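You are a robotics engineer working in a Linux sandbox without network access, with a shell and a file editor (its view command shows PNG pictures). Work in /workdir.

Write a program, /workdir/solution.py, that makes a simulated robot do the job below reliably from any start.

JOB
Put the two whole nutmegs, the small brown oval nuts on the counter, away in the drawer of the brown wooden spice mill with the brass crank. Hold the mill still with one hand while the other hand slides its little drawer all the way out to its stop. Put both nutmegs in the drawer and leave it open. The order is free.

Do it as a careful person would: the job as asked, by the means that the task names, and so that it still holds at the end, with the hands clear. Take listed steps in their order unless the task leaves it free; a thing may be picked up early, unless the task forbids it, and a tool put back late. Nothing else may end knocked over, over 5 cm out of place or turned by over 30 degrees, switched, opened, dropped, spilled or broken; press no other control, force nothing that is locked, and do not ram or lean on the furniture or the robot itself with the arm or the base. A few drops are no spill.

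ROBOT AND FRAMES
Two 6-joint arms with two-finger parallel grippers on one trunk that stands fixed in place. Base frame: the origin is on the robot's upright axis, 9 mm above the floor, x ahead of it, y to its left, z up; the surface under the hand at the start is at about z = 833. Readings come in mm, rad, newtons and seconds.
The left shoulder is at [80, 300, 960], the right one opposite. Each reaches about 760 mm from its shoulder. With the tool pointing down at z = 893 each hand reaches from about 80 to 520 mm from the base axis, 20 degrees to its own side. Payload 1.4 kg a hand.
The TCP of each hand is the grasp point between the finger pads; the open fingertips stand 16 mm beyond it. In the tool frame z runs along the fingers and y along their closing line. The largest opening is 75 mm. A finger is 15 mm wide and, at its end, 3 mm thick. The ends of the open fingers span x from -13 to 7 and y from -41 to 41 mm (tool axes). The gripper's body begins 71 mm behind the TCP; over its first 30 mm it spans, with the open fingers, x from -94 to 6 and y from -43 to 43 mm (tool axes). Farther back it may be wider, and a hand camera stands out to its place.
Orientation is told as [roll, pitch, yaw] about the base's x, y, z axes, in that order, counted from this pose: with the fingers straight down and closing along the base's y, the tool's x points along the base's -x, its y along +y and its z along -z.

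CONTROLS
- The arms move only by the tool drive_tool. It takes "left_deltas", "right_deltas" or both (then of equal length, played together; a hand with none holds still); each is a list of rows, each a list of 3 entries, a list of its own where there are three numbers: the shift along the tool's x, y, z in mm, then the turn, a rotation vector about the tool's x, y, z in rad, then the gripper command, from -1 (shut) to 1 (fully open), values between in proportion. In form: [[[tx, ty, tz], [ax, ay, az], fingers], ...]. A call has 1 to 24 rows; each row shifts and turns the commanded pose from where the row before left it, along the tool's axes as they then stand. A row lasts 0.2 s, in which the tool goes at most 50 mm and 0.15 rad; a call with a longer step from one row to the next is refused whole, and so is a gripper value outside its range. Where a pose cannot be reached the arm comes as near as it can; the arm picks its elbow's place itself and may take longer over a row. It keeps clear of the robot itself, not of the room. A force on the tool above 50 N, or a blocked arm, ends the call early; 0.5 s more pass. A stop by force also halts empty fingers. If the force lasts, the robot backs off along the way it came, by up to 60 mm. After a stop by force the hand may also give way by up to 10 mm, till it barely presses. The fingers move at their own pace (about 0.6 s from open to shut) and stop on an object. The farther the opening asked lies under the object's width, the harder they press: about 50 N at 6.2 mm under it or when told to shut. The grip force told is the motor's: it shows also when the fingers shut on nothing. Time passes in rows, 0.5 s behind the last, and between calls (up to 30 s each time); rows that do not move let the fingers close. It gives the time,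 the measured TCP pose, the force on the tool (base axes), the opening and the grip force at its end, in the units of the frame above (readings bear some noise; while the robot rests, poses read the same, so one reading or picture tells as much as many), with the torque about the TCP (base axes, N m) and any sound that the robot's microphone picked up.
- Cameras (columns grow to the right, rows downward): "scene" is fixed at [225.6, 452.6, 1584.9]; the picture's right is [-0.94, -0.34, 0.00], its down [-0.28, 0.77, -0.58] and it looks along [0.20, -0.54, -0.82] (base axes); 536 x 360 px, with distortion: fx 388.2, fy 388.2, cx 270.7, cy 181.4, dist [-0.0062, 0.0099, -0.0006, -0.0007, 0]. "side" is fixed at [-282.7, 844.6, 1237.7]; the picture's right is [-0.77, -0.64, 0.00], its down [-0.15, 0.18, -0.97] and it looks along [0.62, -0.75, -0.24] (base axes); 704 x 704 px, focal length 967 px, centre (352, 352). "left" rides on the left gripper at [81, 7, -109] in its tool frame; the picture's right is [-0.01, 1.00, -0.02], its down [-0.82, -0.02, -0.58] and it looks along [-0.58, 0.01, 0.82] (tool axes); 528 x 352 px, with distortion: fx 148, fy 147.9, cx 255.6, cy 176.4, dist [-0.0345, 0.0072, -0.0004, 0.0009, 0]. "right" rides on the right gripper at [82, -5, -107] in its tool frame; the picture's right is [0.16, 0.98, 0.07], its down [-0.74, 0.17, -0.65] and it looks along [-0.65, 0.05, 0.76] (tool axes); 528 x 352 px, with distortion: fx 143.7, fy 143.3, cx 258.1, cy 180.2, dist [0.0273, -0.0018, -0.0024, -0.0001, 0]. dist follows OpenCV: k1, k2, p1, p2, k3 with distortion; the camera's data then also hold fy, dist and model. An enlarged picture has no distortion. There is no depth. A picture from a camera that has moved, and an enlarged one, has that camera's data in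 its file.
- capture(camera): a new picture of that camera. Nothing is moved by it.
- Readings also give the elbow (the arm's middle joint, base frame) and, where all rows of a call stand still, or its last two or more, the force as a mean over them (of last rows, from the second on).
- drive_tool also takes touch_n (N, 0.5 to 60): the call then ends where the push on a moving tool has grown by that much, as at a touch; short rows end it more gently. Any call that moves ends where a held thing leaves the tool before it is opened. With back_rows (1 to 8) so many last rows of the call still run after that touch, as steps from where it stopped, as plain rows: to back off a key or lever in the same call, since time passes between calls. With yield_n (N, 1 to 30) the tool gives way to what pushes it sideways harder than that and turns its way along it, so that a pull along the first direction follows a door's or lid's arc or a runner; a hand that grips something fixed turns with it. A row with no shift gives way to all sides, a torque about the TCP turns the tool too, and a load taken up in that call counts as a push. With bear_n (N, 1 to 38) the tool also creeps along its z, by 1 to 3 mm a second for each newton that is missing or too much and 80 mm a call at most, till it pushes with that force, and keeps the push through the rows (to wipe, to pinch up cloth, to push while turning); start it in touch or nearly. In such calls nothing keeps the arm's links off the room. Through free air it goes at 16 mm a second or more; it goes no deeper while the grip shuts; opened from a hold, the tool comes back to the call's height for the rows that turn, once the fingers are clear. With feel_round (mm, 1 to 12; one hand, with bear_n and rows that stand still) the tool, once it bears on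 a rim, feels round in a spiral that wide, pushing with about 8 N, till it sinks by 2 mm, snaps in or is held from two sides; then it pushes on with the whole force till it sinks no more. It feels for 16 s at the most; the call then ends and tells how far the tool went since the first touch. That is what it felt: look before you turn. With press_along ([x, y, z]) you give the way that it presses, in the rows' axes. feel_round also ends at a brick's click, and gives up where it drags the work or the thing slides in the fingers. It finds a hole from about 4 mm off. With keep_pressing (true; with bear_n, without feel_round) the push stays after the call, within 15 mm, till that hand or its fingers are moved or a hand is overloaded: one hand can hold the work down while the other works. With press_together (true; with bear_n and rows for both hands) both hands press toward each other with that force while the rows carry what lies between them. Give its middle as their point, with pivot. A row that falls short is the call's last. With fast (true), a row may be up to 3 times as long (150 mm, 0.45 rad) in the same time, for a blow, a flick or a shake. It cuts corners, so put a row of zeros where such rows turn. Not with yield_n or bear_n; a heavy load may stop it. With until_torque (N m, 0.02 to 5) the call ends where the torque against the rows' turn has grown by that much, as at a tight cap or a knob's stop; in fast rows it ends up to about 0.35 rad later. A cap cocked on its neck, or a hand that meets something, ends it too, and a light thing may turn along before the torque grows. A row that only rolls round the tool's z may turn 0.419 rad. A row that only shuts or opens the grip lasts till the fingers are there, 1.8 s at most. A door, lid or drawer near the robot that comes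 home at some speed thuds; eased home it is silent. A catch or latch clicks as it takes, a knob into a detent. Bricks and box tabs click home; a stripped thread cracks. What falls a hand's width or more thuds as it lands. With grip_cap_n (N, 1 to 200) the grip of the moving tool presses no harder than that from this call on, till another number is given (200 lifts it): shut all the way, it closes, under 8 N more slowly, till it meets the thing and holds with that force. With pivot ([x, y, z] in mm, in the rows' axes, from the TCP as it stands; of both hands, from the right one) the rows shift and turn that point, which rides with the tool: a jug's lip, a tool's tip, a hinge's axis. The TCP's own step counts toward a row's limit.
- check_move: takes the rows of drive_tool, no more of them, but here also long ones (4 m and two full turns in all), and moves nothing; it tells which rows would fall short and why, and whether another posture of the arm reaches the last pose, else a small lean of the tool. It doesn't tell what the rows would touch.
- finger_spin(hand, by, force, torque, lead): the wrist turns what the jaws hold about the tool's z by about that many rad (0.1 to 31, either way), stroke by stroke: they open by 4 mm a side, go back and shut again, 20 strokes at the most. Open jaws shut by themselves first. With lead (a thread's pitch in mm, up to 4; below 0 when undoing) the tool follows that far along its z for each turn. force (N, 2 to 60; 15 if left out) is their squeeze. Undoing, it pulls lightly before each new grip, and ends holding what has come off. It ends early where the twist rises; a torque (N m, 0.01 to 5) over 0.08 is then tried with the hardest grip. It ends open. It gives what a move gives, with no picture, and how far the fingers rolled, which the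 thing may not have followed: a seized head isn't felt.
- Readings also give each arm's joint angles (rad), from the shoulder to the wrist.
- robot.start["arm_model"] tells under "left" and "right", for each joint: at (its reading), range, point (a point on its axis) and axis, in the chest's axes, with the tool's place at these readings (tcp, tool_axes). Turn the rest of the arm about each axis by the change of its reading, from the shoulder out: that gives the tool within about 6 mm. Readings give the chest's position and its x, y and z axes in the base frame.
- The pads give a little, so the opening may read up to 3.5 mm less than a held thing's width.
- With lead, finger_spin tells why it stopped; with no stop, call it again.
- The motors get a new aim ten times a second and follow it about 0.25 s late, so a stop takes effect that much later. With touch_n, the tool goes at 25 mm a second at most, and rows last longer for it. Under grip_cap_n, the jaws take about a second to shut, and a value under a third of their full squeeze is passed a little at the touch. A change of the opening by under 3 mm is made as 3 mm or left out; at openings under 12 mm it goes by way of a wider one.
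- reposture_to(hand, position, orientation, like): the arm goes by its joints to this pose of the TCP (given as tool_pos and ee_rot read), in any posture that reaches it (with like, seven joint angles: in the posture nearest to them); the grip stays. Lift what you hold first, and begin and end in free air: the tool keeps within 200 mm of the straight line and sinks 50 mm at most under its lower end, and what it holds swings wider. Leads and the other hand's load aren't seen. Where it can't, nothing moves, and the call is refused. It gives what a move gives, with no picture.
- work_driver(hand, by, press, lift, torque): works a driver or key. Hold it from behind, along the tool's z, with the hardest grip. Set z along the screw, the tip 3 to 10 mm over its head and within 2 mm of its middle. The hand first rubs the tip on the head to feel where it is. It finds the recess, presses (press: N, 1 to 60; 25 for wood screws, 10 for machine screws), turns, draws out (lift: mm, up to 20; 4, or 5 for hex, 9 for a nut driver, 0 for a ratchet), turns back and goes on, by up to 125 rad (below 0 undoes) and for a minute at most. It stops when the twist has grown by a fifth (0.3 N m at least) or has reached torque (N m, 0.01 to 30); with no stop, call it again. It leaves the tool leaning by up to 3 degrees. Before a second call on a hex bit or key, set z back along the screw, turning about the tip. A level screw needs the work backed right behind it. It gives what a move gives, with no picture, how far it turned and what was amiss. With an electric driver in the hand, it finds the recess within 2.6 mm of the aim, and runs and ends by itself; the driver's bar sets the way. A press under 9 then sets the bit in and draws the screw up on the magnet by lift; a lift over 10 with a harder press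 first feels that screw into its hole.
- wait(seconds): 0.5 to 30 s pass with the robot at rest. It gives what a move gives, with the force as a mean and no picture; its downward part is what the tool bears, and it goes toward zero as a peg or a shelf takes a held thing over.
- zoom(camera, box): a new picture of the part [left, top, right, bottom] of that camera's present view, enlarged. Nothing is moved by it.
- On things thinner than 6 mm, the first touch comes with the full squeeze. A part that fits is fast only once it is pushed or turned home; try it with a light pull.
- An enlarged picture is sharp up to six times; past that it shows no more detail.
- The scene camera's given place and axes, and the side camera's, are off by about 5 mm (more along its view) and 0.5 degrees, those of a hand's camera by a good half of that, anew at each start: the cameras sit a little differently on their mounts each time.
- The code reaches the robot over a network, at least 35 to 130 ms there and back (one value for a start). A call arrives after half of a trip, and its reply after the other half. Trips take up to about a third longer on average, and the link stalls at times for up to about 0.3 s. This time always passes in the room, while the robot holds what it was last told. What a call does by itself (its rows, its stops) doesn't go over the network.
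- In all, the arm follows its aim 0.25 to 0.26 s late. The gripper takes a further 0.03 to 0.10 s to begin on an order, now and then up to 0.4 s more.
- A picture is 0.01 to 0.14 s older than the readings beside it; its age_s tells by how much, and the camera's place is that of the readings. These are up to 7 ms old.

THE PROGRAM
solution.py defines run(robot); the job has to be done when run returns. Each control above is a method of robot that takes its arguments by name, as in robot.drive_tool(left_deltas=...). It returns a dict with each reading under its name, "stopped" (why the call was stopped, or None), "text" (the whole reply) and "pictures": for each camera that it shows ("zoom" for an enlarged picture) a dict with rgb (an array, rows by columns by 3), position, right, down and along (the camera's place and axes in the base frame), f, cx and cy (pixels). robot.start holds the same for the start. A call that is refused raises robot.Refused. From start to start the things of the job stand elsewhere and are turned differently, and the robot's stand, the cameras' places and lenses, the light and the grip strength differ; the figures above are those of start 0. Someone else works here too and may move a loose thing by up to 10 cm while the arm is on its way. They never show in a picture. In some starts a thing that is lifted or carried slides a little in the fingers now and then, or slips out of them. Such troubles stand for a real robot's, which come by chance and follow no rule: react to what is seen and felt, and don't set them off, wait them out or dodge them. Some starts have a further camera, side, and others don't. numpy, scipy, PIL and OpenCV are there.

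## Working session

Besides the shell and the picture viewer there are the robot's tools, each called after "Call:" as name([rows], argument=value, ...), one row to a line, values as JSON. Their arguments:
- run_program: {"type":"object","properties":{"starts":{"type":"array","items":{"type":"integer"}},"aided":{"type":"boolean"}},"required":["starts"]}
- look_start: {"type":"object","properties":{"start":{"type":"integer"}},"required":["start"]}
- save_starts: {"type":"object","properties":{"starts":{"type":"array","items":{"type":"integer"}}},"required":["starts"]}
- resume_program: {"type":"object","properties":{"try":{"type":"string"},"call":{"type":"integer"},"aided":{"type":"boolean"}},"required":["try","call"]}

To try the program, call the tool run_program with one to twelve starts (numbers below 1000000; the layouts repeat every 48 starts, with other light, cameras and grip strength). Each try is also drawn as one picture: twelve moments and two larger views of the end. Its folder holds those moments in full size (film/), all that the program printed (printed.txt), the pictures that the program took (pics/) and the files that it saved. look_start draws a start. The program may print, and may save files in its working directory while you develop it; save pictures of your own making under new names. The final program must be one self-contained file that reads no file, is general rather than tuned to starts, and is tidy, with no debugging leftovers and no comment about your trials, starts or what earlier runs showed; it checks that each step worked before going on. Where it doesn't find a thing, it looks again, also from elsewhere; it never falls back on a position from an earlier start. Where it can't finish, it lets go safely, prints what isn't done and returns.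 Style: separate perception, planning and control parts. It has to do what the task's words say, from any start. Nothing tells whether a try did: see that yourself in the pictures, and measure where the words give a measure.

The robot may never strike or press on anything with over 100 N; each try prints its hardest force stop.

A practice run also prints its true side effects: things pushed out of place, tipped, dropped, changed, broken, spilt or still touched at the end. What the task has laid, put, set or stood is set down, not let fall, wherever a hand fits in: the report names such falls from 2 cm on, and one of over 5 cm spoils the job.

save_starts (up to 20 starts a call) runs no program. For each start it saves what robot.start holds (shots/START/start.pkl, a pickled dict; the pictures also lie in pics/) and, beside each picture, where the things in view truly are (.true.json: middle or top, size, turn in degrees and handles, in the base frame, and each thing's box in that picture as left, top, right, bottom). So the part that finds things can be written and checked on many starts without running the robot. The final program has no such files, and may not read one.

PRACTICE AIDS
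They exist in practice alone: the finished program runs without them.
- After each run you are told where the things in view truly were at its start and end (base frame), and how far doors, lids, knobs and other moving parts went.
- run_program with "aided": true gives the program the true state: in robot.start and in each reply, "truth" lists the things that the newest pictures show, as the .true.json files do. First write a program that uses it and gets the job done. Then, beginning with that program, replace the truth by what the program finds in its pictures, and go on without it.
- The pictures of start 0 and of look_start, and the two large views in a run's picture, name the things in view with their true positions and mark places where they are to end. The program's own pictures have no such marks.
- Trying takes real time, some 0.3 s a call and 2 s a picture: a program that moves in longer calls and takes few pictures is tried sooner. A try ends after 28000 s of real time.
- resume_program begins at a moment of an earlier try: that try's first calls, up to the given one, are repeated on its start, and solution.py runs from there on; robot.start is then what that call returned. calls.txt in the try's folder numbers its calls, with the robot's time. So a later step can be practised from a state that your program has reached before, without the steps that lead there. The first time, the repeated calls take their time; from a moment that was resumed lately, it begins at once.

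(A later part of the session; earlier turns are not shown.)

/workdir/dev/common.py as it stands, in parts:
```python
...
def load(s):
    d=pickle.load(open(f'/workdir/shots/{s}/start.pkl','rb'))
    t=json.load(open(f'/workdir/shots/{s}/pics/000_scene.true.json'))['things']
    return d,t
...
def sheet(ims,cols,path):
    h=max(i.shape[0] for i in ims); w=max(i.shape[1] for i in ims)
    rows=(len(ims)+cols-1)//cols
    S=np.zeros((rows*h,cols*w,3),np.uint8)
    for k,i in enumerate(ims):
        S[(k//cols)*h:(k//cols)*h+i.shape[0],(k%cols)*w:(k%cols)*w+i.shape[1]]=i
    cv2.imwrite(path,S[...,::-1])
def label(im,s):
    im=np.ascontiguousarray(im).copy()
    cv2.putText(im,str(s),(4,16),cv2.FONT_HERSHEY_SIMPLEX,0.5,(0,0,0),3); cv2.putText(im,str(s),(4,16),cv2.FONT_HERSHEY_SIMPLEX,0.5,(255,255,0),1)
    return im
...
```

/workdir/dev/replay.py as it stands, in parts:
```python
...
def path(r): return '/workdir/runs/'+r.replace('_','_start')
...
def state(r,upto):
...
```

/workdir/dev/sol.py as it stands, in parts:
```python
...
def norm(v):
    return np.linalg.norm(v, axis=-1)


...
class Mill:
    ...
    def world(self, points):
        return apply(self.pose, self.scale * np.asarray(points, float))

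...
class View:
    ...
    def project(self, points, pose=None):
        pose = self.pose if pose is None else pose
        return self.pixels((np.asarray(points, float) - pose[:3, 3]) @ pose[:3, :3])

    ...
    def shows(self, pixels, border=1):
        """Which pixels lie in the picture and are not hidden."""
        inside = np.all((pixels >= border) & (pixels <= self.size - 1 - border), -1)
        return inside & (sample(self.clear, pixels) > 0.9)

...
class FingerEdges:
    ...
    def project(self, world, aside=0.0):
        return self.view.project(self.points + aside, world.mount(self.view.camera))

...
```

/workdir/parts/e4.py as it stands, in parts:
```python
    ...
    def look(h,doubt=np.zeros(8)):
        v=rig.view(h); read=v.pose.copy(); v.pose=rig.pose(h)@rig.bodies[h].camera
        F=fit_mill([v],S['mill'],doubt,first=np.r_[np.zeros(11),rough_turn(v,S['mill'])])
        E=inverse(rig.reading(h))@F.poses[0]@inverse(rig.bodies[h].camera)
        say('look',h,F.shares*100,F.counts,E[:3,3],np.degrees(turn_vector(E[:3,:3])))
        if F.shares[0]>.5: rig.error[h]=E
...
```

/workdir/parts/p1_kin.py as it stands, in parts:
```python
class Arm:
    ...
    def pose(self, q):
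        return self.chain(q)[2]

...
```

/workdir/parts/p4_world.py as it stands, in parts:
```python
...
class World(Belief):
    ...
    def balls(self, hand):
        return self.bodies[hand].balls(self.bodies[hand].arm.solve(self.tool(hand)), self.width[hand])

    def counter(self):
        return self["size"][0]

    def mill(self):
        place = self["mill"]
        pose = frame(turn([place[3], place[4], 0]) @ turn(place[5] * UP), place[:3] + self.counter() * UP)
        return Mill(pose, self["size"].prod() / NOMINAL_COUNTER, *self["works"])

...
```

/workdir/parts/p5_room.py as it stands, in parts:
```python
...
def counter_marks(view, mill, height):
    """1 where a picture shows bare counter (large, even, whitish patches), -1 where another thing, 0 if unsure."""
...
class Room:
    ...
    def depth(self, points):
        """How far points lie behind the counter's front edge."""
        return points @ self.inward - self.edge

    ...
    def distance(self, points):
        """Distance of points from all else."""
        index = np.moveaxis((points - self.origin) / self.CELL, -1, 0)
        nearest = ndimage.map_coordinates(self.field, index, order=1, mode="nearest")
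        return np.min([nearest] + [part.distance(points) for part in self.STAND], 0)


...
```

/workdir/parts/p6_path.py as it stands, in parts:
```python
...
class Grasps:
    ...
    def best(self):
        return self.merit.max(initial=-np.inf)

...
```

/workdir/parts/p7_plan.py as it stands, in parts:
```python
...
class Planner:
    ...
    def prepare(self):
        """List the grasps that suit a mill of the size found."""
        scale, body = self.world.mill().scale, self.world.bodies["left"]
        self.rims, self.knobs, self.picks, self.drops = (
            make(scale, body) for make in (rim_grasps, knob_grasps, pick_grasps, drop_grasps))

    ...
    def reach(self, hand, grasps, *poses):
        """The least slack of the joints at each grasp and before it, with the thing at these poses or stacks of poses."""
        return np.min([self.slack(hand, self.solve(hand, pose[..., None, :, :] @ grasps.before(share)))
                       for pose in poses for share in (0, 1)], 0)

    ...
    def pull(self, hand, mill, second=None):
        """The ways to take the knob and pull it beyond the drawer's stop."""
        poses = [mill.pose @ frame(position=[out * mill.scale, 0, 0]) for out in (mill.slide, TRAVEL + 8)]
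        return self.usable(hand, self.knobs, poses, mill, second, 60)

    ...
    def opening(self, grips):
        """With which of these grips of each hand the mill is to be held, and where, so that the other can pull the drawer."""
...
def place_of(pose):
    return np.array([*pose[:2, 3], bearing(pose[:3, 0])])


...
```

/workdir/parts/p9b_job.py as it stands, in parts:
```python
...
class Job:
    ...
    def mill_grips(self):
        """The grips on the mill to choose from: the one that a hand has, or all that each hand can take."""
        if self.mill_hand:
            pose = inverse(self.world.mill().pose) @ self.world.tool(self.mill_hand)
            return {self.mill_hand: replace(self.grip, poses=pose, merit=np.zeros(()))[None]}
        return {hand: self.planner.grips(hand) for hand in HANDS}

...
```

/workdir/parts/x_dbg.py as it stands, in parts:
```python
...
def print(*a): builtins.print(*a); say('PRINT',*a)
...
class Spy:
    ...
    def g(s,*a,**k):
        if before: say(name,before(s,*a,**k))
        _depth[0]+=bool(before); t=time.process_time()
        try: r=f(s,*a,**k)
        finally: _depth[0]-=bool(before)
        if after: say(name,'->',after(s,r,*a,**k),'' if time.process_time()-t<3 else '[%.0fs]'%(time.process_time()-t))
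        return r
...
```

```bash
cd /workdir && cat dev/v.sh dev/replay.py dev/ed.py dev/pics.py; ls runs | tail -20; ls runs/013*64*; dev/v.sh 013_64 0 400 | cut -c1-170
```

```text
#!/bin/sh
# v.sh RUN_START from to [all]
f=/workdir/runs/$(echo $1 | sed 's/_/_start/')/out.txt
awk -v a=${2:-0} -v b=${3:-99999} '{n=$1; sub(/#/,"",n); if (n+0>=a && n+0<=b || $1 !~ /^#/) print}' $f | { if [ -z "$4" ]; then grep -v "way_to\| \. "; else grep -v way_to; fi; } | sed 's/see_mill -> //; s/z0 tilt0 //; s/ (foot [0-9]* tilt 0)//; s/ s[01]\.[0-9]*//; s/  */ /g; s/\[ /[/g; s/ \]/]/g; s/slide -\?0\.[0-9] //; s/yaw-\?0 //; s/\. / /g;s/\.\]/]/g' | sed 's# crank -\?0/360##; s# drawer 0/[0-9]*##; s#ERR ##; s#move -> ##; s# deg##; s# ok##' | cut -c1-190
import os; os.environ['OPENBLAS_NUM_THREADS']='1'
from common import *
from pics import picmap
import types,sys
class Stop(BaseException): pass
class Replay:
    replayed=True
    class Refused(Exception): pass
    def __init__(s,run,upto=None):
        s.log=pickle.load(open(run+'/log.pkl','rb')); s.start=s.log[0][2]; s.k=0; s.pics=picmap(run); s.upto=upto or len(s.log)-1
    def __getattr__(s,name):
        def call(**kw):
            if s.k>=s.upto: raise Stop('end')
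            s.k+=1; n,k,R=s.log[s.k]
            if n!=name or k.get('camera')!=kw.get('camera'): raise Stop('diverged at %d'%s.k)
            if s.k in s.pics: R={**R,'pictures':{c:{**p,'rgb':cv2.imread(s.pics[s.k])[...,::-1].copy()} for c,p in R['pictures'].items()}}
            return R
        return call
def path(r): return '/workdir/runs/'+r.replace('_','_start')
def replay(r,upto=None,own=True,patch=None):
    "re-run a try offline (own: with the program it was made with) up to a call; gives the module and the job"
    os.chdir('/tmp'); S=types.ModuleType('sol'); sys.modules['sol']=S
    exec(compile(open((path(r) if own else '/workdir')+'/solution.py').read(),'solution.py','exec'),S.__dict__)
    jobs=[]; init=S.Job.__init__
    def i2(s,robot): jobs.append(s); init(s,robot)
    S.Job.__init__=i2
    if patch: patch(S)
    try: S.run(Replay(path(r),upto))
    except Stop as e:
        if str(e)!='end': print(e)
    return S,jobs[0]
def state(r,upto):
    "the job of a try at a call, with the present code's classes"
    f='/tmp/st_%s_%d.pkl'%(r,upto)
    if not os.path.exists(f):
        keep=sys.modules.get('sol'); S,job=replay(r,upto); job.rig.robot=None; pickle.dump(job,open(f,'wb')); del sys.modules['sol']
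        if keep: sys.modules['sol']=keep
    import lib
    return pickle.load(open(f,'rb'))
def sub(path,a,b,cnt=1):
    import glob
    path=glob.glob('/workdir/parts/%s*'%path)[0]
    s=open(path).read(); assert a in s,(path,a); open(path,'w').write(s.replace(a,b,cnt))
def cut(path,a,b,new):
    "replace from the start of a up to the start of b (None: the end)"
    import glob
    path=glob.glob('/workdir/parts/%s*'%path)[0]
    s=open(path).read(); i=s.index(a); j=s.index(b,i+1) if b else len(s); open(path,'w').write(s[:i]+new+s[j:])
import sys,glob,cv2,numpy as np
sys.path.insert(0,'/workdir/dev')
from common import sheet,label
def picmap(run):
    calls=[int(l.split()[0]) for l in open(run+'/calls.txt') if 'zoom' in l or 'capture' in l]
    return dict(zip(calls,sorted((f for f in glob.glob(run+'/pics/*.png') if '/000_' not in f[-16:]),key=lambda f:int(f.split('/')[-1].split('_')[0]))))
if __name__=='__main__':
  ims=[]
  for a in sys.argv[1:]:
    r,ns=a.split(':'); M=picmap('/workdir/runs/'+r.replace('_','_start'))
    for n in ns.split(','):
        f=M[max(k for k in M if k<=int(n))] if n.isdigit() else '/workdir/runs/%s/pics/000_%s.png'%(r.replace('_','_start'),n)
        im=cv2.imread(f)[...,::-1]; k=min(400/im.shape[1],270/im.shape[0]); im=cv2.resize(im,None,fx=k,fy=k,interpolation=cv2.INTER_AREA)
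        ims.append(label((255*(im/255)**.8).astype(np.uint8),r+':'+n))
  sheet(ims,min(len(ims),3 if len(ims)!=4 else 2),'/tmp/p.png')
009_start51
010_start0
010_start35
010_start42
010_start7
011_start14
011_start16
011_start24
011_start26
011_start3
011_start8
012_start26
012_start42
012_start7
013_start48
013_start54
013_start64
013_start72
013_start81
013_start85
calls.txt
film
film.png
log.pkl
out.txt
pics
printed.txt
solution.py
#2 lock_on -> scene True 221/0.95 167/0.62 181/0.71 188/0.71 @626,-137,-138 [21.1 8.9 -7] 
#4 survey (2,)
 #5 scene 225/0.97 [20.4 8.5 -7.1] 
 #7 side 276/0.97 [9.4 4 0.9] 
 #9 left 267/0.90 [6.1 2.5 -1.2] 
 #11 right NO 19/1.00 
 #12 chart -> [[3.0, 2.0, -1.0], [2.0, -0.0, -1.0]] 
 #14 left 233/0.94 [5.3 -0.9 -1.1] 
 #18 right 202/0.94 [5.7 0.2 -0.7] yaw1 
 #20 chart -> [[2.0, 0.0, -1.0], [2.0, -1.0, -1.0]] 
 #22 left 188/0.90 [5.4 0.2 -0.6] yaw1 
 #23 chart -> [[2.0, 0.0, -1.0], [2.0, -1.0, -1.0]] 
 #26 left 245/0.90 [4.8 0.4 -1.3] yaw1 
 #27 chart -> [[2.0, 0.0, -1.0], [0.0, -1.0, -1.0]] 
#28 open_drawer 
 #28 opening -> r m-0.5 n1 d0 t0 
 #28 clearing -> None 
 #28 take_mill 
 #28 approach right merit -0.5 z[0.8 0.3 -0.4] y[-0.5 0.7 -0.5]
 #30 right 175/0.93 [5.3 3.1 -0.5] yaw1 
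 #31 2.1 mm 0.1 
 #32 right 162/0.93 [5.4 3.1 -0.5] yaw1 
 #36 0.8 mm 0.1 
 #37 right 192/0.91 [5.1 3.1 -0.3] yaw1 
 #40 0.9 mm 0.1 
 #42 right 178/0.91 @629,-140,-134 [3.8 5.7 -2.4] yaw-1 (foot 952 tilt 1) crank 1/360 
 #42 carry_mill 
 #42 pull_drawer ['left']
 #43 approach left merit -0.6 z[0.3 -0.9 -0.4] y[0.4 0.5 -0.8]
 #45 left 127/0.89 [1.2 5 -1.3] yaw1 (foot 952 tilt 1) crank 1/360 
 #47 1.7 mm 0.4 
 #48 left 115/0.82 [1.7 4.8 -1.6] yaw1 (foot 952 tilt 1) crank 1/360 
 #51 1.3 mm 0.2 
 #52 left 130/0.94 [1.8 4.7 -1.9] yaw1 (foot 952 tilt 1) crank 1/360 
 #53 1.0 mm 0.4 
 #56 left 92/0.79 slide 57.7 [3.1 6.6 -1.8] yaw1 (foot 952 tilt 1) drawer 65/72 crank 1/360 
 #56 see_drawer -> True 57.7 
 #58 left 96/0.82 slide 63.7 [3.2 7.1 -1.9] yaw1 (foot 952 tilt 1) drawer 72/72 crank 1/360 
 #58 see_drawer -> True 63.7 
 #60 left 99/0.84 slide 63.6 [3.5 7.1 -2] yaw1 (foot 952 tilt 1) drawer 72/72 crank 1/360 
 #60 see_drawer -> True 63.6 
 #63 1.7 mm 0.3 
 #64 left 98/0.84 slide 63.9 [4.1 7.1 -2.1] yaw1 (foot 952 tilt 1) drawer 72/72 crank 1/360 
 #64 see_drawer -> True 63.9 
 #65 release_mill 
 #68 1.9 mm 0.1 
 #69 right 194/0.92 slide 64.9 @628,-141,-134 [4.1 6.2 -0.2] yaw1 drawer 72/72 crank 1/360 
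#70 errand -> (array([532.3, 64.2, 960.5]), 'left', None) 
#70 pick_nutmeg ['left']
 #71 nutmeg -> True [1.1 3.4 -0.1] 
 #71 approach left merit -0.4 z[0.5 -0.4 -0.8] y[0.6 0.8 0]
 #73 nutmeg -> True [0.5 4.1 -0.5] 
 #74 1.0 mm 0.3 
 #75 nutmeg -> True [0.3 4.2 -0.5] 
 #76 1.2 mm 0.2 
 #77 nutmeg -> True [0.2 4.2 -0.5] 
 #80 feel_counter believed 1.2 over
 #81 nutmeg -> True [-0.7 4.6 -0.1] 
 #83 3.3 mm 0.6 
#83 pick_nutmeg -> held [1.7 -0 7.3] w 20.2 
#83 set_nutmeg_down 
 #83 approach left merit -1.6 z[0.6 -0.6 -0.5] y[0.7 0.7 0]
 #85 left 163/0.95 slide 64.8 [3.2 5.6 0.3] yaw1 drawer 72/72 crank 1/360 
 #86 2.4 mm 0.5 
 #87 left 156/0.97 slide 64.7 [3.3 5.6 0.3] yaw1 drawer 72/72 crank 1/360 
 #90 1.6 mm 0.1 
 #91 left 96/0.87 slide 64.6 [3.5 5.5 0.2] yaw1 drawer 72/72 crank 1/360 
 #94 3.4 mm 0.1 
 #97 3.3 mm 0.4 
#98 left 149/0.96 slide 64.4 [3.8 5.7 0] yaw1 drawer 72/72 crank 1/360 
#98 see_drawer -> True 64.4 
#99 drop_nutmeg -> spot [78.3 0 13.5] 
#99 errand -> (array([696.4, 135.1, 960.5]), 'left', None) 
#99 pick_nutmeg ['left']
 #100 nutmeg -> True [-0.9 3.2 0.1] 
 #100 approach left merit -3.5 z[0.9 0.3 -0.3] y[0.2 0.4 0.9]
 #102 nutmeg -> True [-2.2 4.2 0.3] 
 #104 1.4 mm 0.3 
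 #105 nutmeg -> True [-2.3 4.2 0.3] 
 #107 1.2 mm 0.2 
 #108 nutmeg -> True [-2 5.5 0.4] 
 #111 feel_counter believed 0.1 over
 #112 nutmeg -> True [-3.8 4.5 0.4] 
 #117 6.0 mm 1.2 
 #119 10.0 mm 1.6 
 #121 21.7 mm 3.2 
#121 pick_nutmeg -> held [-5.3 -0 9] w 16.4 
#121 set_nutmeg_down 
 #121 approach left merit -2.2 z[0.6 -0.6 -0.5] y[0.7 0.7 0]
 #123 left 111/0.96 slide 64.1 [2.1 4.9 0.9] yaw1 drawer 72/72 crank 1/360 
 #124 1.9 mm 0.2 
 #125 left 149/0.96 slide 64.1 [2 4.8 0.9] yaw1 drawer 72/72 crank 1/360 
 #127 1.2 mm 0.1 
 #128 left 101/0.92 slide 64.0 [2 4.8 0.8] yaw1 drawer 72/72 crank 1/360 
 #131 15.8 mm 3.3 
#131 PRINT Setback: the left hand stays 16 mm short of its aim.
#131 stand_back 
 #134 1.0 mm 0.2 
#135 scene 201/0.84 slide 64.0 [2.3 5.1 0.9] yaw1 drawer 68/72 crank 1/360 
#136 side 190/0.85 slide 63.6 [2.1 4.8 0.9] yaw1 drawer 68/72 crank 1/360 
#137 left 149/0.97 slide 63.3 [2.2 4.6 1] yaw1 drawer 68/72 crank 1/360 
#138 right 215/0.89 slide 62.8 [3.4 6.8 0.8] yaw1 drawer 68/72 crank 1/360 
#138 set_nutmeg_down 
 #138 approach left merit -2.3 z[0.9 -0.3 -0.4] y[0.3 0.9 -0]
 #140 left 172/0.90 slide 62.7 [3.5 6.7 0.8] yaw1 drawer 68/72 crank 1/360 
 #141 2.3 mm 0.2 
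 #142 left 226/0.91 slide 62.5 [3.5 6.7 0.7] yaw1 drawer 68/72 crank 1/360 
 #146 1.5 mm 0.2 
 #147 left 181/0.92 slide 62.4 [3.4 6.7 0.7] yaw1 drawer 68/72 crank 1/360 
 #150 2.8 mm 0.2 
 #154 1.9 mm 0.4 
#155 left 223/0.94 slide 61.1 [3.4 6.6 0.7] yaw1 drawer 68/72 crank 1/360 
#155 see_drawer -> True 61.1 
#156 drop_nutmeg -> spot [90.4 -12.1 28.8] 
#156 open_drawer 
 #156 opening -> r m-0.5 n1 d0 t0 
 #156 clearing -> None 
 #156 take_mill 
 #156 approach right merit -0.5 z[0.8 0.4 -0.4] y[-0.6 0.7 -0.5]
 #158 right 198/0.91 slide 61.0 [3.6 6.8 0.7] yaw1 drawer 68/72 crank 1/360 
 #159 1.3 mm 0.2 
 #160 right 190/0.93 slide 61.0 [3.6 6.8 0.7] yaw1 drawer 68/72 crank 1/360 
 #163 1.6 mm 0.1 
 #164 right 200/0.93 slide 61.0 [3.5 6.7 0.8] yaw1 drawer 68/72 crank 1/360 
 #166 0.5 mm 0.1 
 #168 right 155/0.81 slide 61.1 @632,-143,-128 [1.7 7.7 -0.4] yaw-2 (foot 952 tilt 1) drawer 68/72 crank 1/360 
 #168 carry_mill 
 #168 pull_drawer ['left']
 #169 approach left merit -0.1 z[0.7 -0.4 -0.5] y[0.7 0.7 0.3]
 #171 left 111/0.89 slide 61.1 @632,-144,-128 [1.8 6.8 0.5] drawer 68/72 crank 1/360 
 #172 3.0 mm 0.3 
 #173 left 117/0.96 slide 61.1 [2.3 6.6 0.5] drawer 68/72 crank 1/360 
 #174 1.5 mm 0.3 
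 #175 left 107/0.93 slide 61.0 [2.8 6.5 0.5] drawer 68/72 crank 1/360 
 #178 1.2 mm 0.3 
 #181 left 90/0.83 slide 61.4 [4 8.3 0.5] yaw1 drawer 69/72 crank 1/360 
 #181 see_drawer -> True 61.4 
 #183 left 90/0.77 slide 62.9 [3.4 7.7 0.5] yaw1 drawer 71/72 crank 1/360 
 #183 see_drawer -> True 62.9 
 #185 left 95/0.79 slide 64.2 [3.5 7.7 0.5] yaw1 drawer 72/72 crank 1/360 
 #185 see_drawer -> True 64.2 
 #188 2.8 mm 0.3 
 #189 left 109/0.87 slide 62.9 [2.6 6.3 0.5] yaw1 drawer 72/72 crank 1/360 
 #189 see_drawer -> True 62.9 
 #190 release_mill 
 #193 4.9 mm 0.2 
 #194 right 200/0.91 slide 64.5 [2.7 8.5 0.6] drawer 72/72 crank 1/360 
#195 END t 285.3 cpu 32
```

```bash
cd /workdir && dev/v.sh 013_64 108 134 all | cut -c1-170; cat runs/013_start64/printed.txt; python dev/pics.py 013_64:108,112,123,125,128,137
```

```text
 #108 nutmeg -> True [-2 5.5 0.4] 
 #109  l n9 t170 [684.1 128.6 992.1] F [-3.9 1.1 2.5] w 44.2 0 
 #110  l n5 t171 [685.5 127.9 991] F [-4.6 -1.4 5.1] w 43.9 0 
 #111  l n7 t173 [685.5 127.8 992] F [-8.7 3.5 1.6] w 44.0 0 
 #111 feel_counter believed 0.1 over
 #112 nutmeg -> True [-3.8 4.5 0.4] 
 #113  l n5 t175 [685.4 127.4 993.3] F [-5 2.5 -0.2] w 44.2 0 
 #114  l n1 t176 [686 128.3 993.2] F [3.3 -3.5 0.1] w 44.0 0 
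 #115  l n1 t177 [686.4 128.5 993.1] F [7.8 -7.2 2.3] w 44.0 0 
 #116  l n1 t178 [686.2 128.9 992.7] F [3.4 -5.1 3.6] w 44.0 0 
 #117  l n1 t178 [686.2 129 992.2] F [1.2 -4.1 2.4] w 43.8 0 
 #117 6.0 mm 1.2 
 #118  l n1 t179 [686.3 129.2 991.8] F [4.1 -6.6 5.7] w 43.9 0 
 #119  l n1 t180 [686 129.3 990.9] F [-4.5 -1.8 4.7] w 43.8 0 
 #119 10.0 mm 1.6 
 #120  l n3 t182 [683.9 138.4 981.7] F [-6.9 2.8 2.5] w 16.3 16 
 #121  l n11 t185 [664.7 130.4 1017.4] F [5 -1.9 -0.7] w 16.4 16 
 #121 21.7 mm 3.2 
#121 pick_nutmeg -> held [-5.3 -0 9] w 16.4 
#121 set_nutmeg_down 
 #121 approach left merit -2.2 z[0.6 -0.6 -0.5] y[0.7 0.7 0]
 #122  l n15 t189 [556.1 -69.9 1061.3] F [9.3 -5.9 2.5] w 16.3 16 
 #123 left 111/0.96 slide 64.1 [2.1 4.9 0.9] yaw1 drawer 72/72 crank 1/360 
 #124  l n4 t190 [548.7 -71.9 1075.9] F [5.2 -3.3 0] w 16.3 17 
 #124 1.9 mm 0.2 
 #125 left 149/0.96 slide 64.1 [2 4.8 0.9] yaw1 drawer 72/72 crank 1/360 
 #126  l n7 t193 [552.1 -77.6 1046.7] F [1.2 -0.3 2.3] w 16.3 16 
 #127  l n1 t194 [552.7 -77.5 1042.6] F [-3.1 2.5 -1.1] w 16.3 16 
 #127 1.2 mm 0.1 
 #128 left 101/0.92 slide 64.0 [2 4.8 0.8] yaw1 drawer 72/72 crank 1/360 
 #129  l n8 t196 [563.7 -85.6 1025.9] F [-1.6 0.6 2.4] w 16.3 16 
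 #130  l n4 t197 [565.4 -87.4 1024.6] F [-2.2 2.1 2.1] w 16.3 16 
 #131  l n4 t199 [564.7 -87.3 1023.9] F [1.1 -0.6 4.4] w 16.3 16 
 #131 15.8 mm 3.3 
#131 PRINT Setback: the left hand stays 16 mm short of its aim.
#131 stand_back 
 #132  l n12 t202 [566.1 -86.1 1025.4] F [-0.4 0.4 -0.3] w 16.3 16 
 #133  l n3 t203 [566 -86.1 1025.5] F [-0.7 0.5 0.8] w 16.3 17 
 #134  l n9 t205 [548.8 -72.1 1072.3] F [-2.9 1.2 -3.7] w 16.3 16 
 #134 1.0 mm 0.2 
Setback: the left hand stays 16 mm short of its aim.
```

View /tmp/p.png

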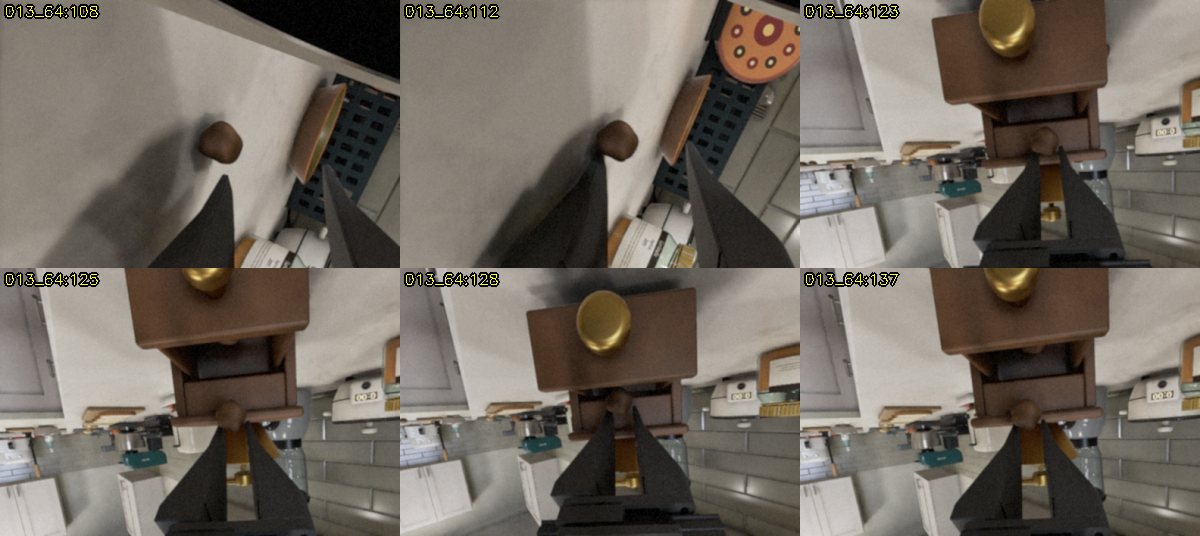

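```bash
cd /workdir && cat dev/lib.py dev/common.py | head -70; cat > /tmp/a.py <<'E'
import sys; sys.path.insert(0,'/workdir/dev')
from replay import *
for n in (111,119,131):
    job=state('013_64',n); import sol as S
    w=job.world; c,r=w.balls('left'); low=c[:,2]-r-w.counter(); k=np.argsort(low)[:5]
    print(n,'low',[(int(i),round(low[i],1),r[i]) for i in k],'nfinger',2*len(S.FINGER),'palm',len(S.PALM))
    d=w.mill().distance(c)-r; k=np.argsort(d)[:4]; print('mill',[(int(i),round(d[i],1)) for i in k])
    d=job.planner.room.distance(c)-r; k=np.argsort(d)[:4]; print('room',[(int(i),round(d[i],1),c[i].round()) for i in k])
log=pickle.load(open('/workdir/runs/013_start64/log.pkl','rb'))
last=None
for i,(n,k,R) in enumerate(log):
    T=R.get('truth',[]); T=T['things'] if isinstance(T,dict) else T
    for o in T:
        if 'peas' in o['name'] and o['centre']!=last: last=o['centre']; print(i,o)
E
python /tmp/a.py
```

```text
from common import *
import sys, time
np.set_printoptions(precision=2,suppress=True,linewidth=170)
_src=''.join(open(f).read() for f in sorted(glob.glob('/workdir/parts/p*.py')))
if open('/workdir/dev/sol.py').read()!=_src: open('/workdir/dev/sol.py','w').write(_src)
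from sol import *
import sol
def tmill(s):
    T=truth(load(s)[1]); return Mill(frame(turn(UP*T['ang']),[*T['c'],T['z']]),(T['size'][0]/120+T['size'][2]/142.2)/2)
def draw(v,mill,pose=None,k=1):
    pose=v.pose if pose is None else pose
    im=cv2.resize((255*(v.rgb/255)**.7*(0.7+0.3*v.clear[...,None]*np.array([1,1,0])+np.array([0,0,.3]))).astype(np.uint8),None,fx=k,fy=k,interpolation=cv2.INTER_CUBIC)
    o=mill_outline(mill,pose[:3,3]); px=v.project(o.on(mill),pose)
    for p,ou in zip(px,o.outer):
        if abs(p).max()<5000: cv2.circle(im,tuple((((p+.5)*k-.5)*16).astype(int)),14,(0,255,0) if ou else (0,255,255),-1,16,4)
    return im
def rd(d,h): return frame(Rotation.from_euler("xyz", d[h + "_ee_rot"]).as_matrix()*[-1,1,-1], d[h + "_tool_pos"])
def mkworld(d):
    B={h:Body(Arm(d['arm_model'][h],np.array(d['chest position'])),inverse(rd(d,h))@View(h,d['pictures'][h]).pose) for h in HANDS}
    w=World(B)
    for h in HANDS: w.moved(h,B[h].arm.solve(rd(d,h)),d[h+'_width'])
    return w
import pickle, json, glob, os, numpy as np, cv2
def load(s):
    d=pickle.load(open(f'/workdir/shots/{s}/start.pkl','rb'))
    t=json.load(open(f'/workdir/shots/{s}/pics/000_scene.true.json'))['things']
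    return d,t
def starts():
    return sorted(int(os.path.basename(p)) for p in glob.glob('/workdir/shots/*'))
def sheet(ims,cols,path):
    h=max(i.shape[0] for i in ims); w=max(i.shape[1] for i in ims)
    rows=(len(ims)+cols-1)//cols
    S=np.zeros((rows*h,cols*w,3),np.uint8)
    for k,i in enumerate(ims):
        S[(k//cols)*h:(k//cols)*h+i.shape[0],(k%cols)*w:(k%cols)*w+i.shape[1]]=i
    cv2.imwrite(path,S[...,::-1])
def label(im,s):
    im=np.ascontiguousarray(im).copy()
    cv2.putText(im,str(s),(4,16),cv2.FONT_HERSHEY_SIMPLEX,0.5,(0,0,0),3); cv2.putText(im,str(s),(4,16),cv2.FONT_HERSHEY_SIMPLEX,0.5,(255,255,0),1)
    return im
def truth(t):
    m=[o for o in t if o['name']=='spice mill'][0]
    nuts=[o for o in t if o['name']=='nutmeg']
    ang=np.radians(m['yaw']-90)
    return dict(c=np.array(m['centre'][:2]),z=m['foot_top_z'][0],s=m['size'][0]/120,ang=ang,size=m['size'],nuts=[np.array(n['centre']) for n in nuts],nutyaw=[n['yaw'] for n in nuts],nutsize=[n['size'] for n in nuts])
111 low [(89, np.float64(-8.4), np.float64(40.0)), (24, np.float64(0.0), np.float64(2.0)), (27, np.float64(1.6), np.float64(2.5)), (23, np.float64(2.8), np.float64(2.0)), (30, np.float64(3.8), np.float64(3.0))] nfinger 46 palm 24
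mill [(65, np.float64(41.4)), (64, np.float64(48.2)), (76, np.float64(55.0)), (71, np.float64(61.4))]
room [(70, np.float64(11.9), array([550., 176., 995.])), (69, np.float64(30.2), array([554., 149., 999.])), (68, np.float64(35.4), array([ 562.,  132., 1006.])), (61, np.float64(38.8), array([ 628.,  123., 1035.]))]
119 low [(89, np.float64(-8.3), np.float64(40.0)), (24, np.float64(-1.1), np.float64(2.0)), (27, np.float64(0.6), np.float64(2.5)), (23, np.float64(1.6), np.float64(2.0)), (30, np.float64(2.9), np.float64(3.0))] nfinger 46 palm 24
mill [(65, np.float64(42.7)), (64, np.float64(49.4)), (76, np.float64(55.9)), (71, np.float64(62.2))]
room [(70, np.float64(10.9), array([551., 178., 995.])), (69, np.float64(29.2), array([554., 150., 999.])), (68, np.float64(34.2), array([ 562.,  133., 1006.])), (61, np.float64(38.1), array([ 629.,  124., 1034.]))]
Setback: the left hand stays 16 mm short of its aim.
131 low [(89, np.float64(0.9), np.float64(40.0)), (70, np.float64(22.0), np.float64(18.0)), (88, np.float64(34.4), np.float64(40.0)), (24, np.float64(47.9), np.float64(2.0)), (1, np.float64(48.0), np.float64(2.0))] nfinger 46 palm 24
mill [(23, np.float64(13.7)), (0, np.float64(13.7)), (36, np.float64(14.3)), (13, np.float64(14.6))]
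room [(89, np.float64(93.4), array([100., 272., 993.])), (88, np.float64(127.0), array([ 123.,  256., 1027.])), (87, np.float64(160.5), array([ 146.,  239., 1061.])), (77, np.float64(164.7), array([ 452.,   48., 1154.]))]
0 {'name': 'can of garden peas', 'centre': [576.0, 201.0, 1009.0], 'size': [77.0, 77.0, 114.0], 'yaw': -58.0, 'tilt': 0, 'foot_top_z': [952.0, 1066.0]}
65 {'name': 'can of garden peas', 'centre': [576.0, 207.0, 1009.0], 'size': [77.0, 77.0, 114.0], 'yaw': -65.0, 'tilt': 0, 'foot_top_z': [952.0, 1066.0]}
109 {'name': 'can of garden peas', 'centre': [581.0, 213.0, 1009.0], 'size': [77.0, 77.0, 114.0], 'yaw': -63.0, 'tilt': 0, 'foot_top_z': [952.0, 1066.0]}
114 {'name': 'can of garden peas', 'centre': [582.0, 213.0, 1009.0], 'size': [77.0, 77.0, 114.0], 'yaw': -63.0, 'tilt': 0, 'foot_top_z': [952.0, 1066.0]}
115 {'name': 'can of garden peas', 'centre': [582.0, 214.0, 1009.0], 'size': [77.0, 77.0, 114.0], 'yaw': -63.0, 'tilt': 0, 'foot_top_z': [952.0, 1066.0]}
117 {'name': 'can of garden peas', 'centre': [582.0, 215.0, 1009.0], 'size': [77.0, 77.0, 114.0], 'yaw': -63.0, 'tilt': 0, 'foot_top_z': [952.0, 1066.0]}
120 {'name': 'can of garden peas', 'centre': [584.0, 220.0, 1009.0], 'size': [77.0, 77.0, 114.0], 'yaw': -66.0, 'tilt': 0, 'foot_top_z': [952.0, 1066.0]}
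121 {'name': 'can of garden peas', 'centre': [584.0, 221.0, 1009.0], 'size': [77.0, 77.0, 114.0], 'yaw': -66.0, 'tilt': 0, 'foot_top_z': [952.0, 1066.0]}
```

```bash
cd /workdir && cat dev/t_room.py | head -40; cat > dev/t_map.py <<'E'
import sys; sys.path.insert(0,'/workdir/dev')
from replay import *
def things(r):
    T=r.get('truth',[]); return T['things'] if isinstance(T,dict) else T
def alltruth(r,upto):
    log=pickle.load(open(path(r)+'/log.pkl','rb')); O={}
    for n,k,R in log[:upto+1]:
        for o in things(R):
            if 'size' in o and 'centre' in o: O[o['name']+str(np.round(np.array(o['centre'])/80))]=o
    return list(O.values())
def plot(room,mill,O,k=5):
    im=cv2.applyColorMap(np.clip(room.tops*8+20,0,255).astype(np.uint8),cv2.COLORMAP_JET)[...,::-1].copy(); im[room.tops<0]=235
    cells=room.origin+10*np.stack(np.meshgrid(range(131),range(221),[0],indexing='ij'),-1)[:,:,0]
    im[(room.tops<0)&(room.depth(cells)<0)]=180
    im=cv2.resize(im,None,fx=k,fy=k,interpolation=cv2.INTER_NEAREST)[::-1,::-1].copy()
    P=lambda p:(int((220.5-(p[1]-room.origin[1])/10)*k),int((130.5-(p[0]-room.origin[0])/10)*k))
    for o in O:
        if max(o['size'][:2])>450 or abs(o['foot_top_z'][0]-room.height)>30: continue
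        a=np.radians(o['yaw']); R=np.array([[np.cos(a),-np.sin(a)],[np.sin(a),np.cos(a)]])
        c=[P(o['centre'][:2]+R@(np.array(s)*o['size'][:2]/2)) for s in ((1,1),(1,-1),(-1,-1),(-1,1))]
        cv2.polylines(im,[np.array(c)],True,(0,0,0),1); cv2.putText(im,'%s %d'%(o['name'][:8],o['size'][2]),(P(o['centre'])[0]-25,P(o['centre'])[1]),0,.35,(0,0,0),1)
    return im[20*k:105*k,15*k:205*k]
if __name__=='__main__':
    ims=[]
    for a in sys.argv[1:]:
        r,n=a.split(':'); job=state(r,int(n)); ims.append(label(plot(job.planner.room,job.world.mill(),alltruth(r,int(n))),r))
    sheet(ims,1 if len(ims)<3 else 2,'/tmp/p.png')
E
python dev/t_map.py 013_64:28 013_85:28
```

```text
from lib import *
def plot_room(room,mill,N,t=(),k=4):
    im=np.full(room.tops.shape+(3,),235,np.uint8); cells=room.origin+10*np.stack(np.meshgrid(range(131),range(221),[0],indexing='ij'),-1)[:,:,0]
    im[room.depth(cells)<0]=180; col=cv2.applyColorMap(np.clip(room.tops*7.5,0,255).astype(np.uint8),cv2.COLORMAP_JET)[...,::-1]; im[room.tops>=0]=col[room.tops>=0]
    im=cv2.resize(np.ascontiguousarray(im[::-1,::-1]),None,fx=k,fy=k,interpolation=0)
    q=lambda p:(int((1105-p[1])/10*k),int((1005-p[0])/10*k))
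    cv2.polylines(im,[np.array([q(mill.world([x,y,0])) for x,y in((60,60),(60,0),(110,0),(60,0),(60,-60),(-60,-60),(-60,60))])],True,(120,60,0),2)
    for n in N: cv2.circle(im,q(n),6,(255,0,255),1)
    for b in ((60,300),(60,-300)): cv2.circle(im,q(b),12,(0,0,0),2)
    for o in t:
        if 'foot_top_z' in o and abs(o['foot_top_z'][0]-room.height)<12 and 'mill' not in o['name']:
            cv2.circle(im,q(o['centre']),int(max(o['size'][:2])/20*k),(0,0,0),1)
            if o['size'][2]>40: cv2.putText(im,'%d/%d'%(o['size'][2],10*room.tops[min(int((o['centre'][0]+305)/10),130),np.clip(int((o['centre'][1]+1105)/10),0,220)]),q(o['centre']),0,.45,(0,0,0),1)
    return im,q
if __name__=='__main__':
  ims=[]
  for s in (0,16,28,29,31,39,41,51):
    w,V=pickle.load(open(f'/tmp/sv_{s}.pkl','rb')); t0=time.time(); m=w.mill()
    for v in V:
        p=v.project(m.pose[:3,3]+(np.arange(110,300,20)[:,None,None]*heading(np.arange(0,6.28,.1))).reshape(-1,3))
        if v.shows(p).sum()>100: v.balance(sample(v.rgb,p[v.shows(p)]))
    N=agreed_nutmegs(V,m,w.counter()); t1=time.time(); room=Room(V,m,w.counter(),N); t=load(s)[1]
    print(s,np.array(N)[:,:2].astype(int).tolist(),np.array(truth(t)['nuts'])[:,:2].tolist(),'%.1f %.1f'%(t1-t0,time.time()-t1))
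    ims.append(label(plot_room(room,m,N,t,3)[0],s))
  sheet(ims,3,'../pics/b.png')
Setback: no way was found to hold the mill with one hand and pull its drawer with the other.
```

View /tmp/p.png

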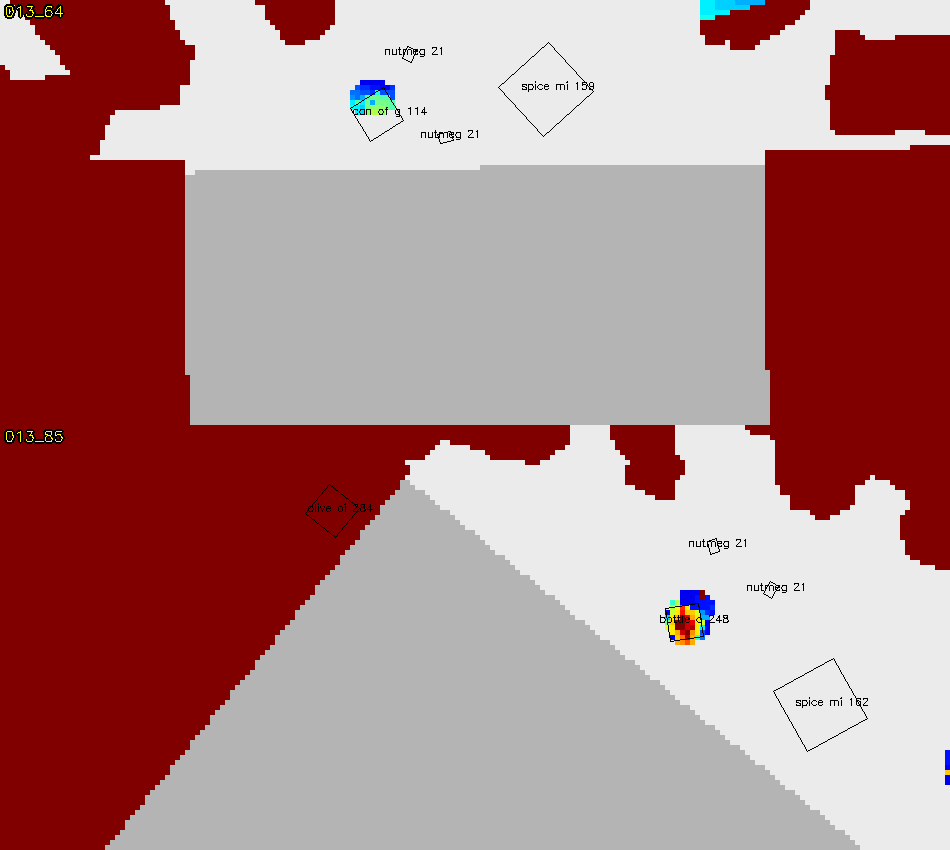

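```bash
cd /workdir && cat > dev/t_marks.py <<'E'
import sys; sys.path.insert(0,'/workdir/dev')
from replay import *
r,n=sys.argv[1].split(':'); job=state(r,int(n)); P=np.array([*map(float,sys.argv[2:4]),job.world.counter()+40]); import sol as S
ims=[]
for v,m in job.look.sights:
    p=v.project(P)
    if not v.shows(p): continue
    m=S.counter_marks(v,job.look.first_mill,job.world.counter())
    R=int(130*v.focal[0]/np.linalg.norm(P-v.pose[:3,3]))+8; M=np.array([[100/R,0,100-100/R*p[0]],[0,100/R,100-100/R*p[1]]])
    a=cv2.warpAffine(v.rgb,M,(200,200)).astype(np.uint8); b=cv2.warpAffine(m,M,(200,200),flags=0)
    c=a.copy(); c[b>0]=c[b>0]*[.6,1,.6]; c[b<0]=c[b<0]*.6+[100,0,0]
    ims.append(label(np.vstack([a,c]),v.camera))
sheet(ims,min(len(ims),6),'/tmp/p.png')
E
python dev/t_marks.py 013_64:28 576 201
```

```text
(no output)
```

View /tmp/p.png

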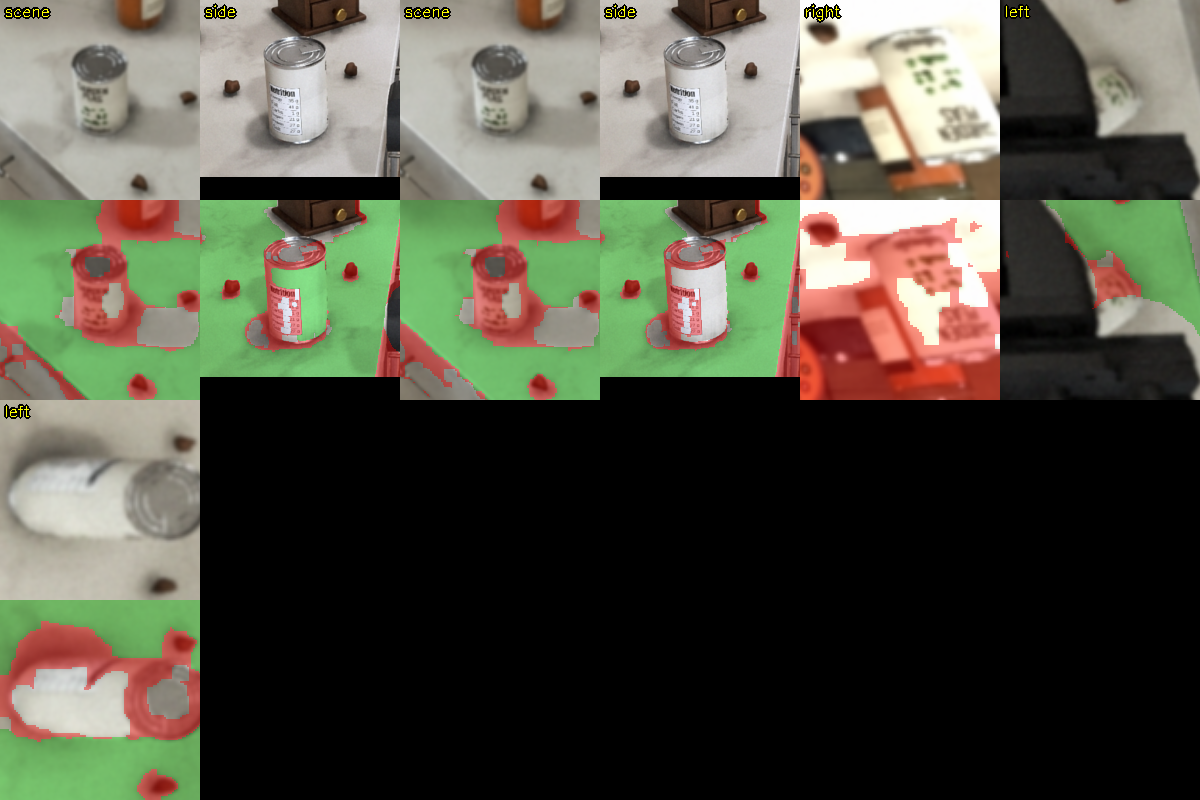

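```bash
cd /workdir && cat > dev/t_open.py <<'E'
import sys; sys.path.insert(0,'/workdir/dev')
from replay import *
import time
np.set_printoptions(precision=2,suppress=True,linewidth=170)
for a in sys.argv[1:]:
    r,n=a.split(':'); job=state(r,int(n)); import sol as S
    P=job.planner; w=job.world; P.prepare(); print(a,'mill',S.place_of(w.mill().pose),'counter',w.counter())
    G=job.mill_grips(); print({h:(len(g),round(g.best(),2)) for h,g in G.items()})
    for h in G:
        sl=P.reach(h,P.rims,w.mill().pose); print(h,'reach',(sl>0.02).sum(),sl.max().round(3),'pull',len(P.pull(h,w.mill())))
    fp=P.first_possible
    def f(plans,wanted):
        print('plans',len(plans),[(round(p[0],1),p[1][0],None if p[3] is None else p[3].round(1).tolist()) for p in sorted(plans,key=lambda p:-p[0])[:25:3]]); return fp(plans,wanted)
    P.first_possible=f
    t=time.time()
    try: H=P.opening(G); print(H.hand,H.grip.merit,np.array(H.places))
    except S.Failure as e: print(e)
    print('%.1fs'%(time.time()-t))
E
grep -n "open_drawer" runs/013_start85/out.txt runs/013_start81/out.txt | head; python dev/t_open.py 013_85:28 013_81:28; python dev/pics.py 013_85:scene,side 013_81:scene,side
```

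```text
runs/013_start85/out.txt:25:#22 open_drawer 
runs/013_start85/out.txt:53:#44 open_drawer 
runs/013_start85/out.txt:80:#65 open_drawer 
runs/013_start81/out.txt:34:#33 open_drawer 
runs/013_start81/out.txt:70:#61 open_drawer 
runs/013_start81/out.txt:108:#91 open_drawer 
013_85:28 mill [ 243.33 -686.19   -2.63] counter 970.7999941731066
{'left': (0, np.float64(-inf)), 'right': (154, np.float64(-0.11))}
left reach 0 -0.1 pull 0
right reach 154 0.502 pull 21
plans 5 [(np.float64(-4.4), 'r', [508.3, -241.2, -2.9]), (np.float64(-5.0), 'r', [553.3, -286.2, -3.1])]
no way was found to hold the mill with one hand and pull its drawer with the other
1.4s
013_81:28 mill [519.  -78.1   1.6] counter 976.1441150824548
{'left': (5, np.float64(-0.66)), 'right': (0, np.float64(-inf))}
left reach 5 0.174 pull 60
right reach 0 -0.1 pull 7
plans 0 []
no way was found to hold the mill with one hand and pull its drawer with the other
0.3s
```

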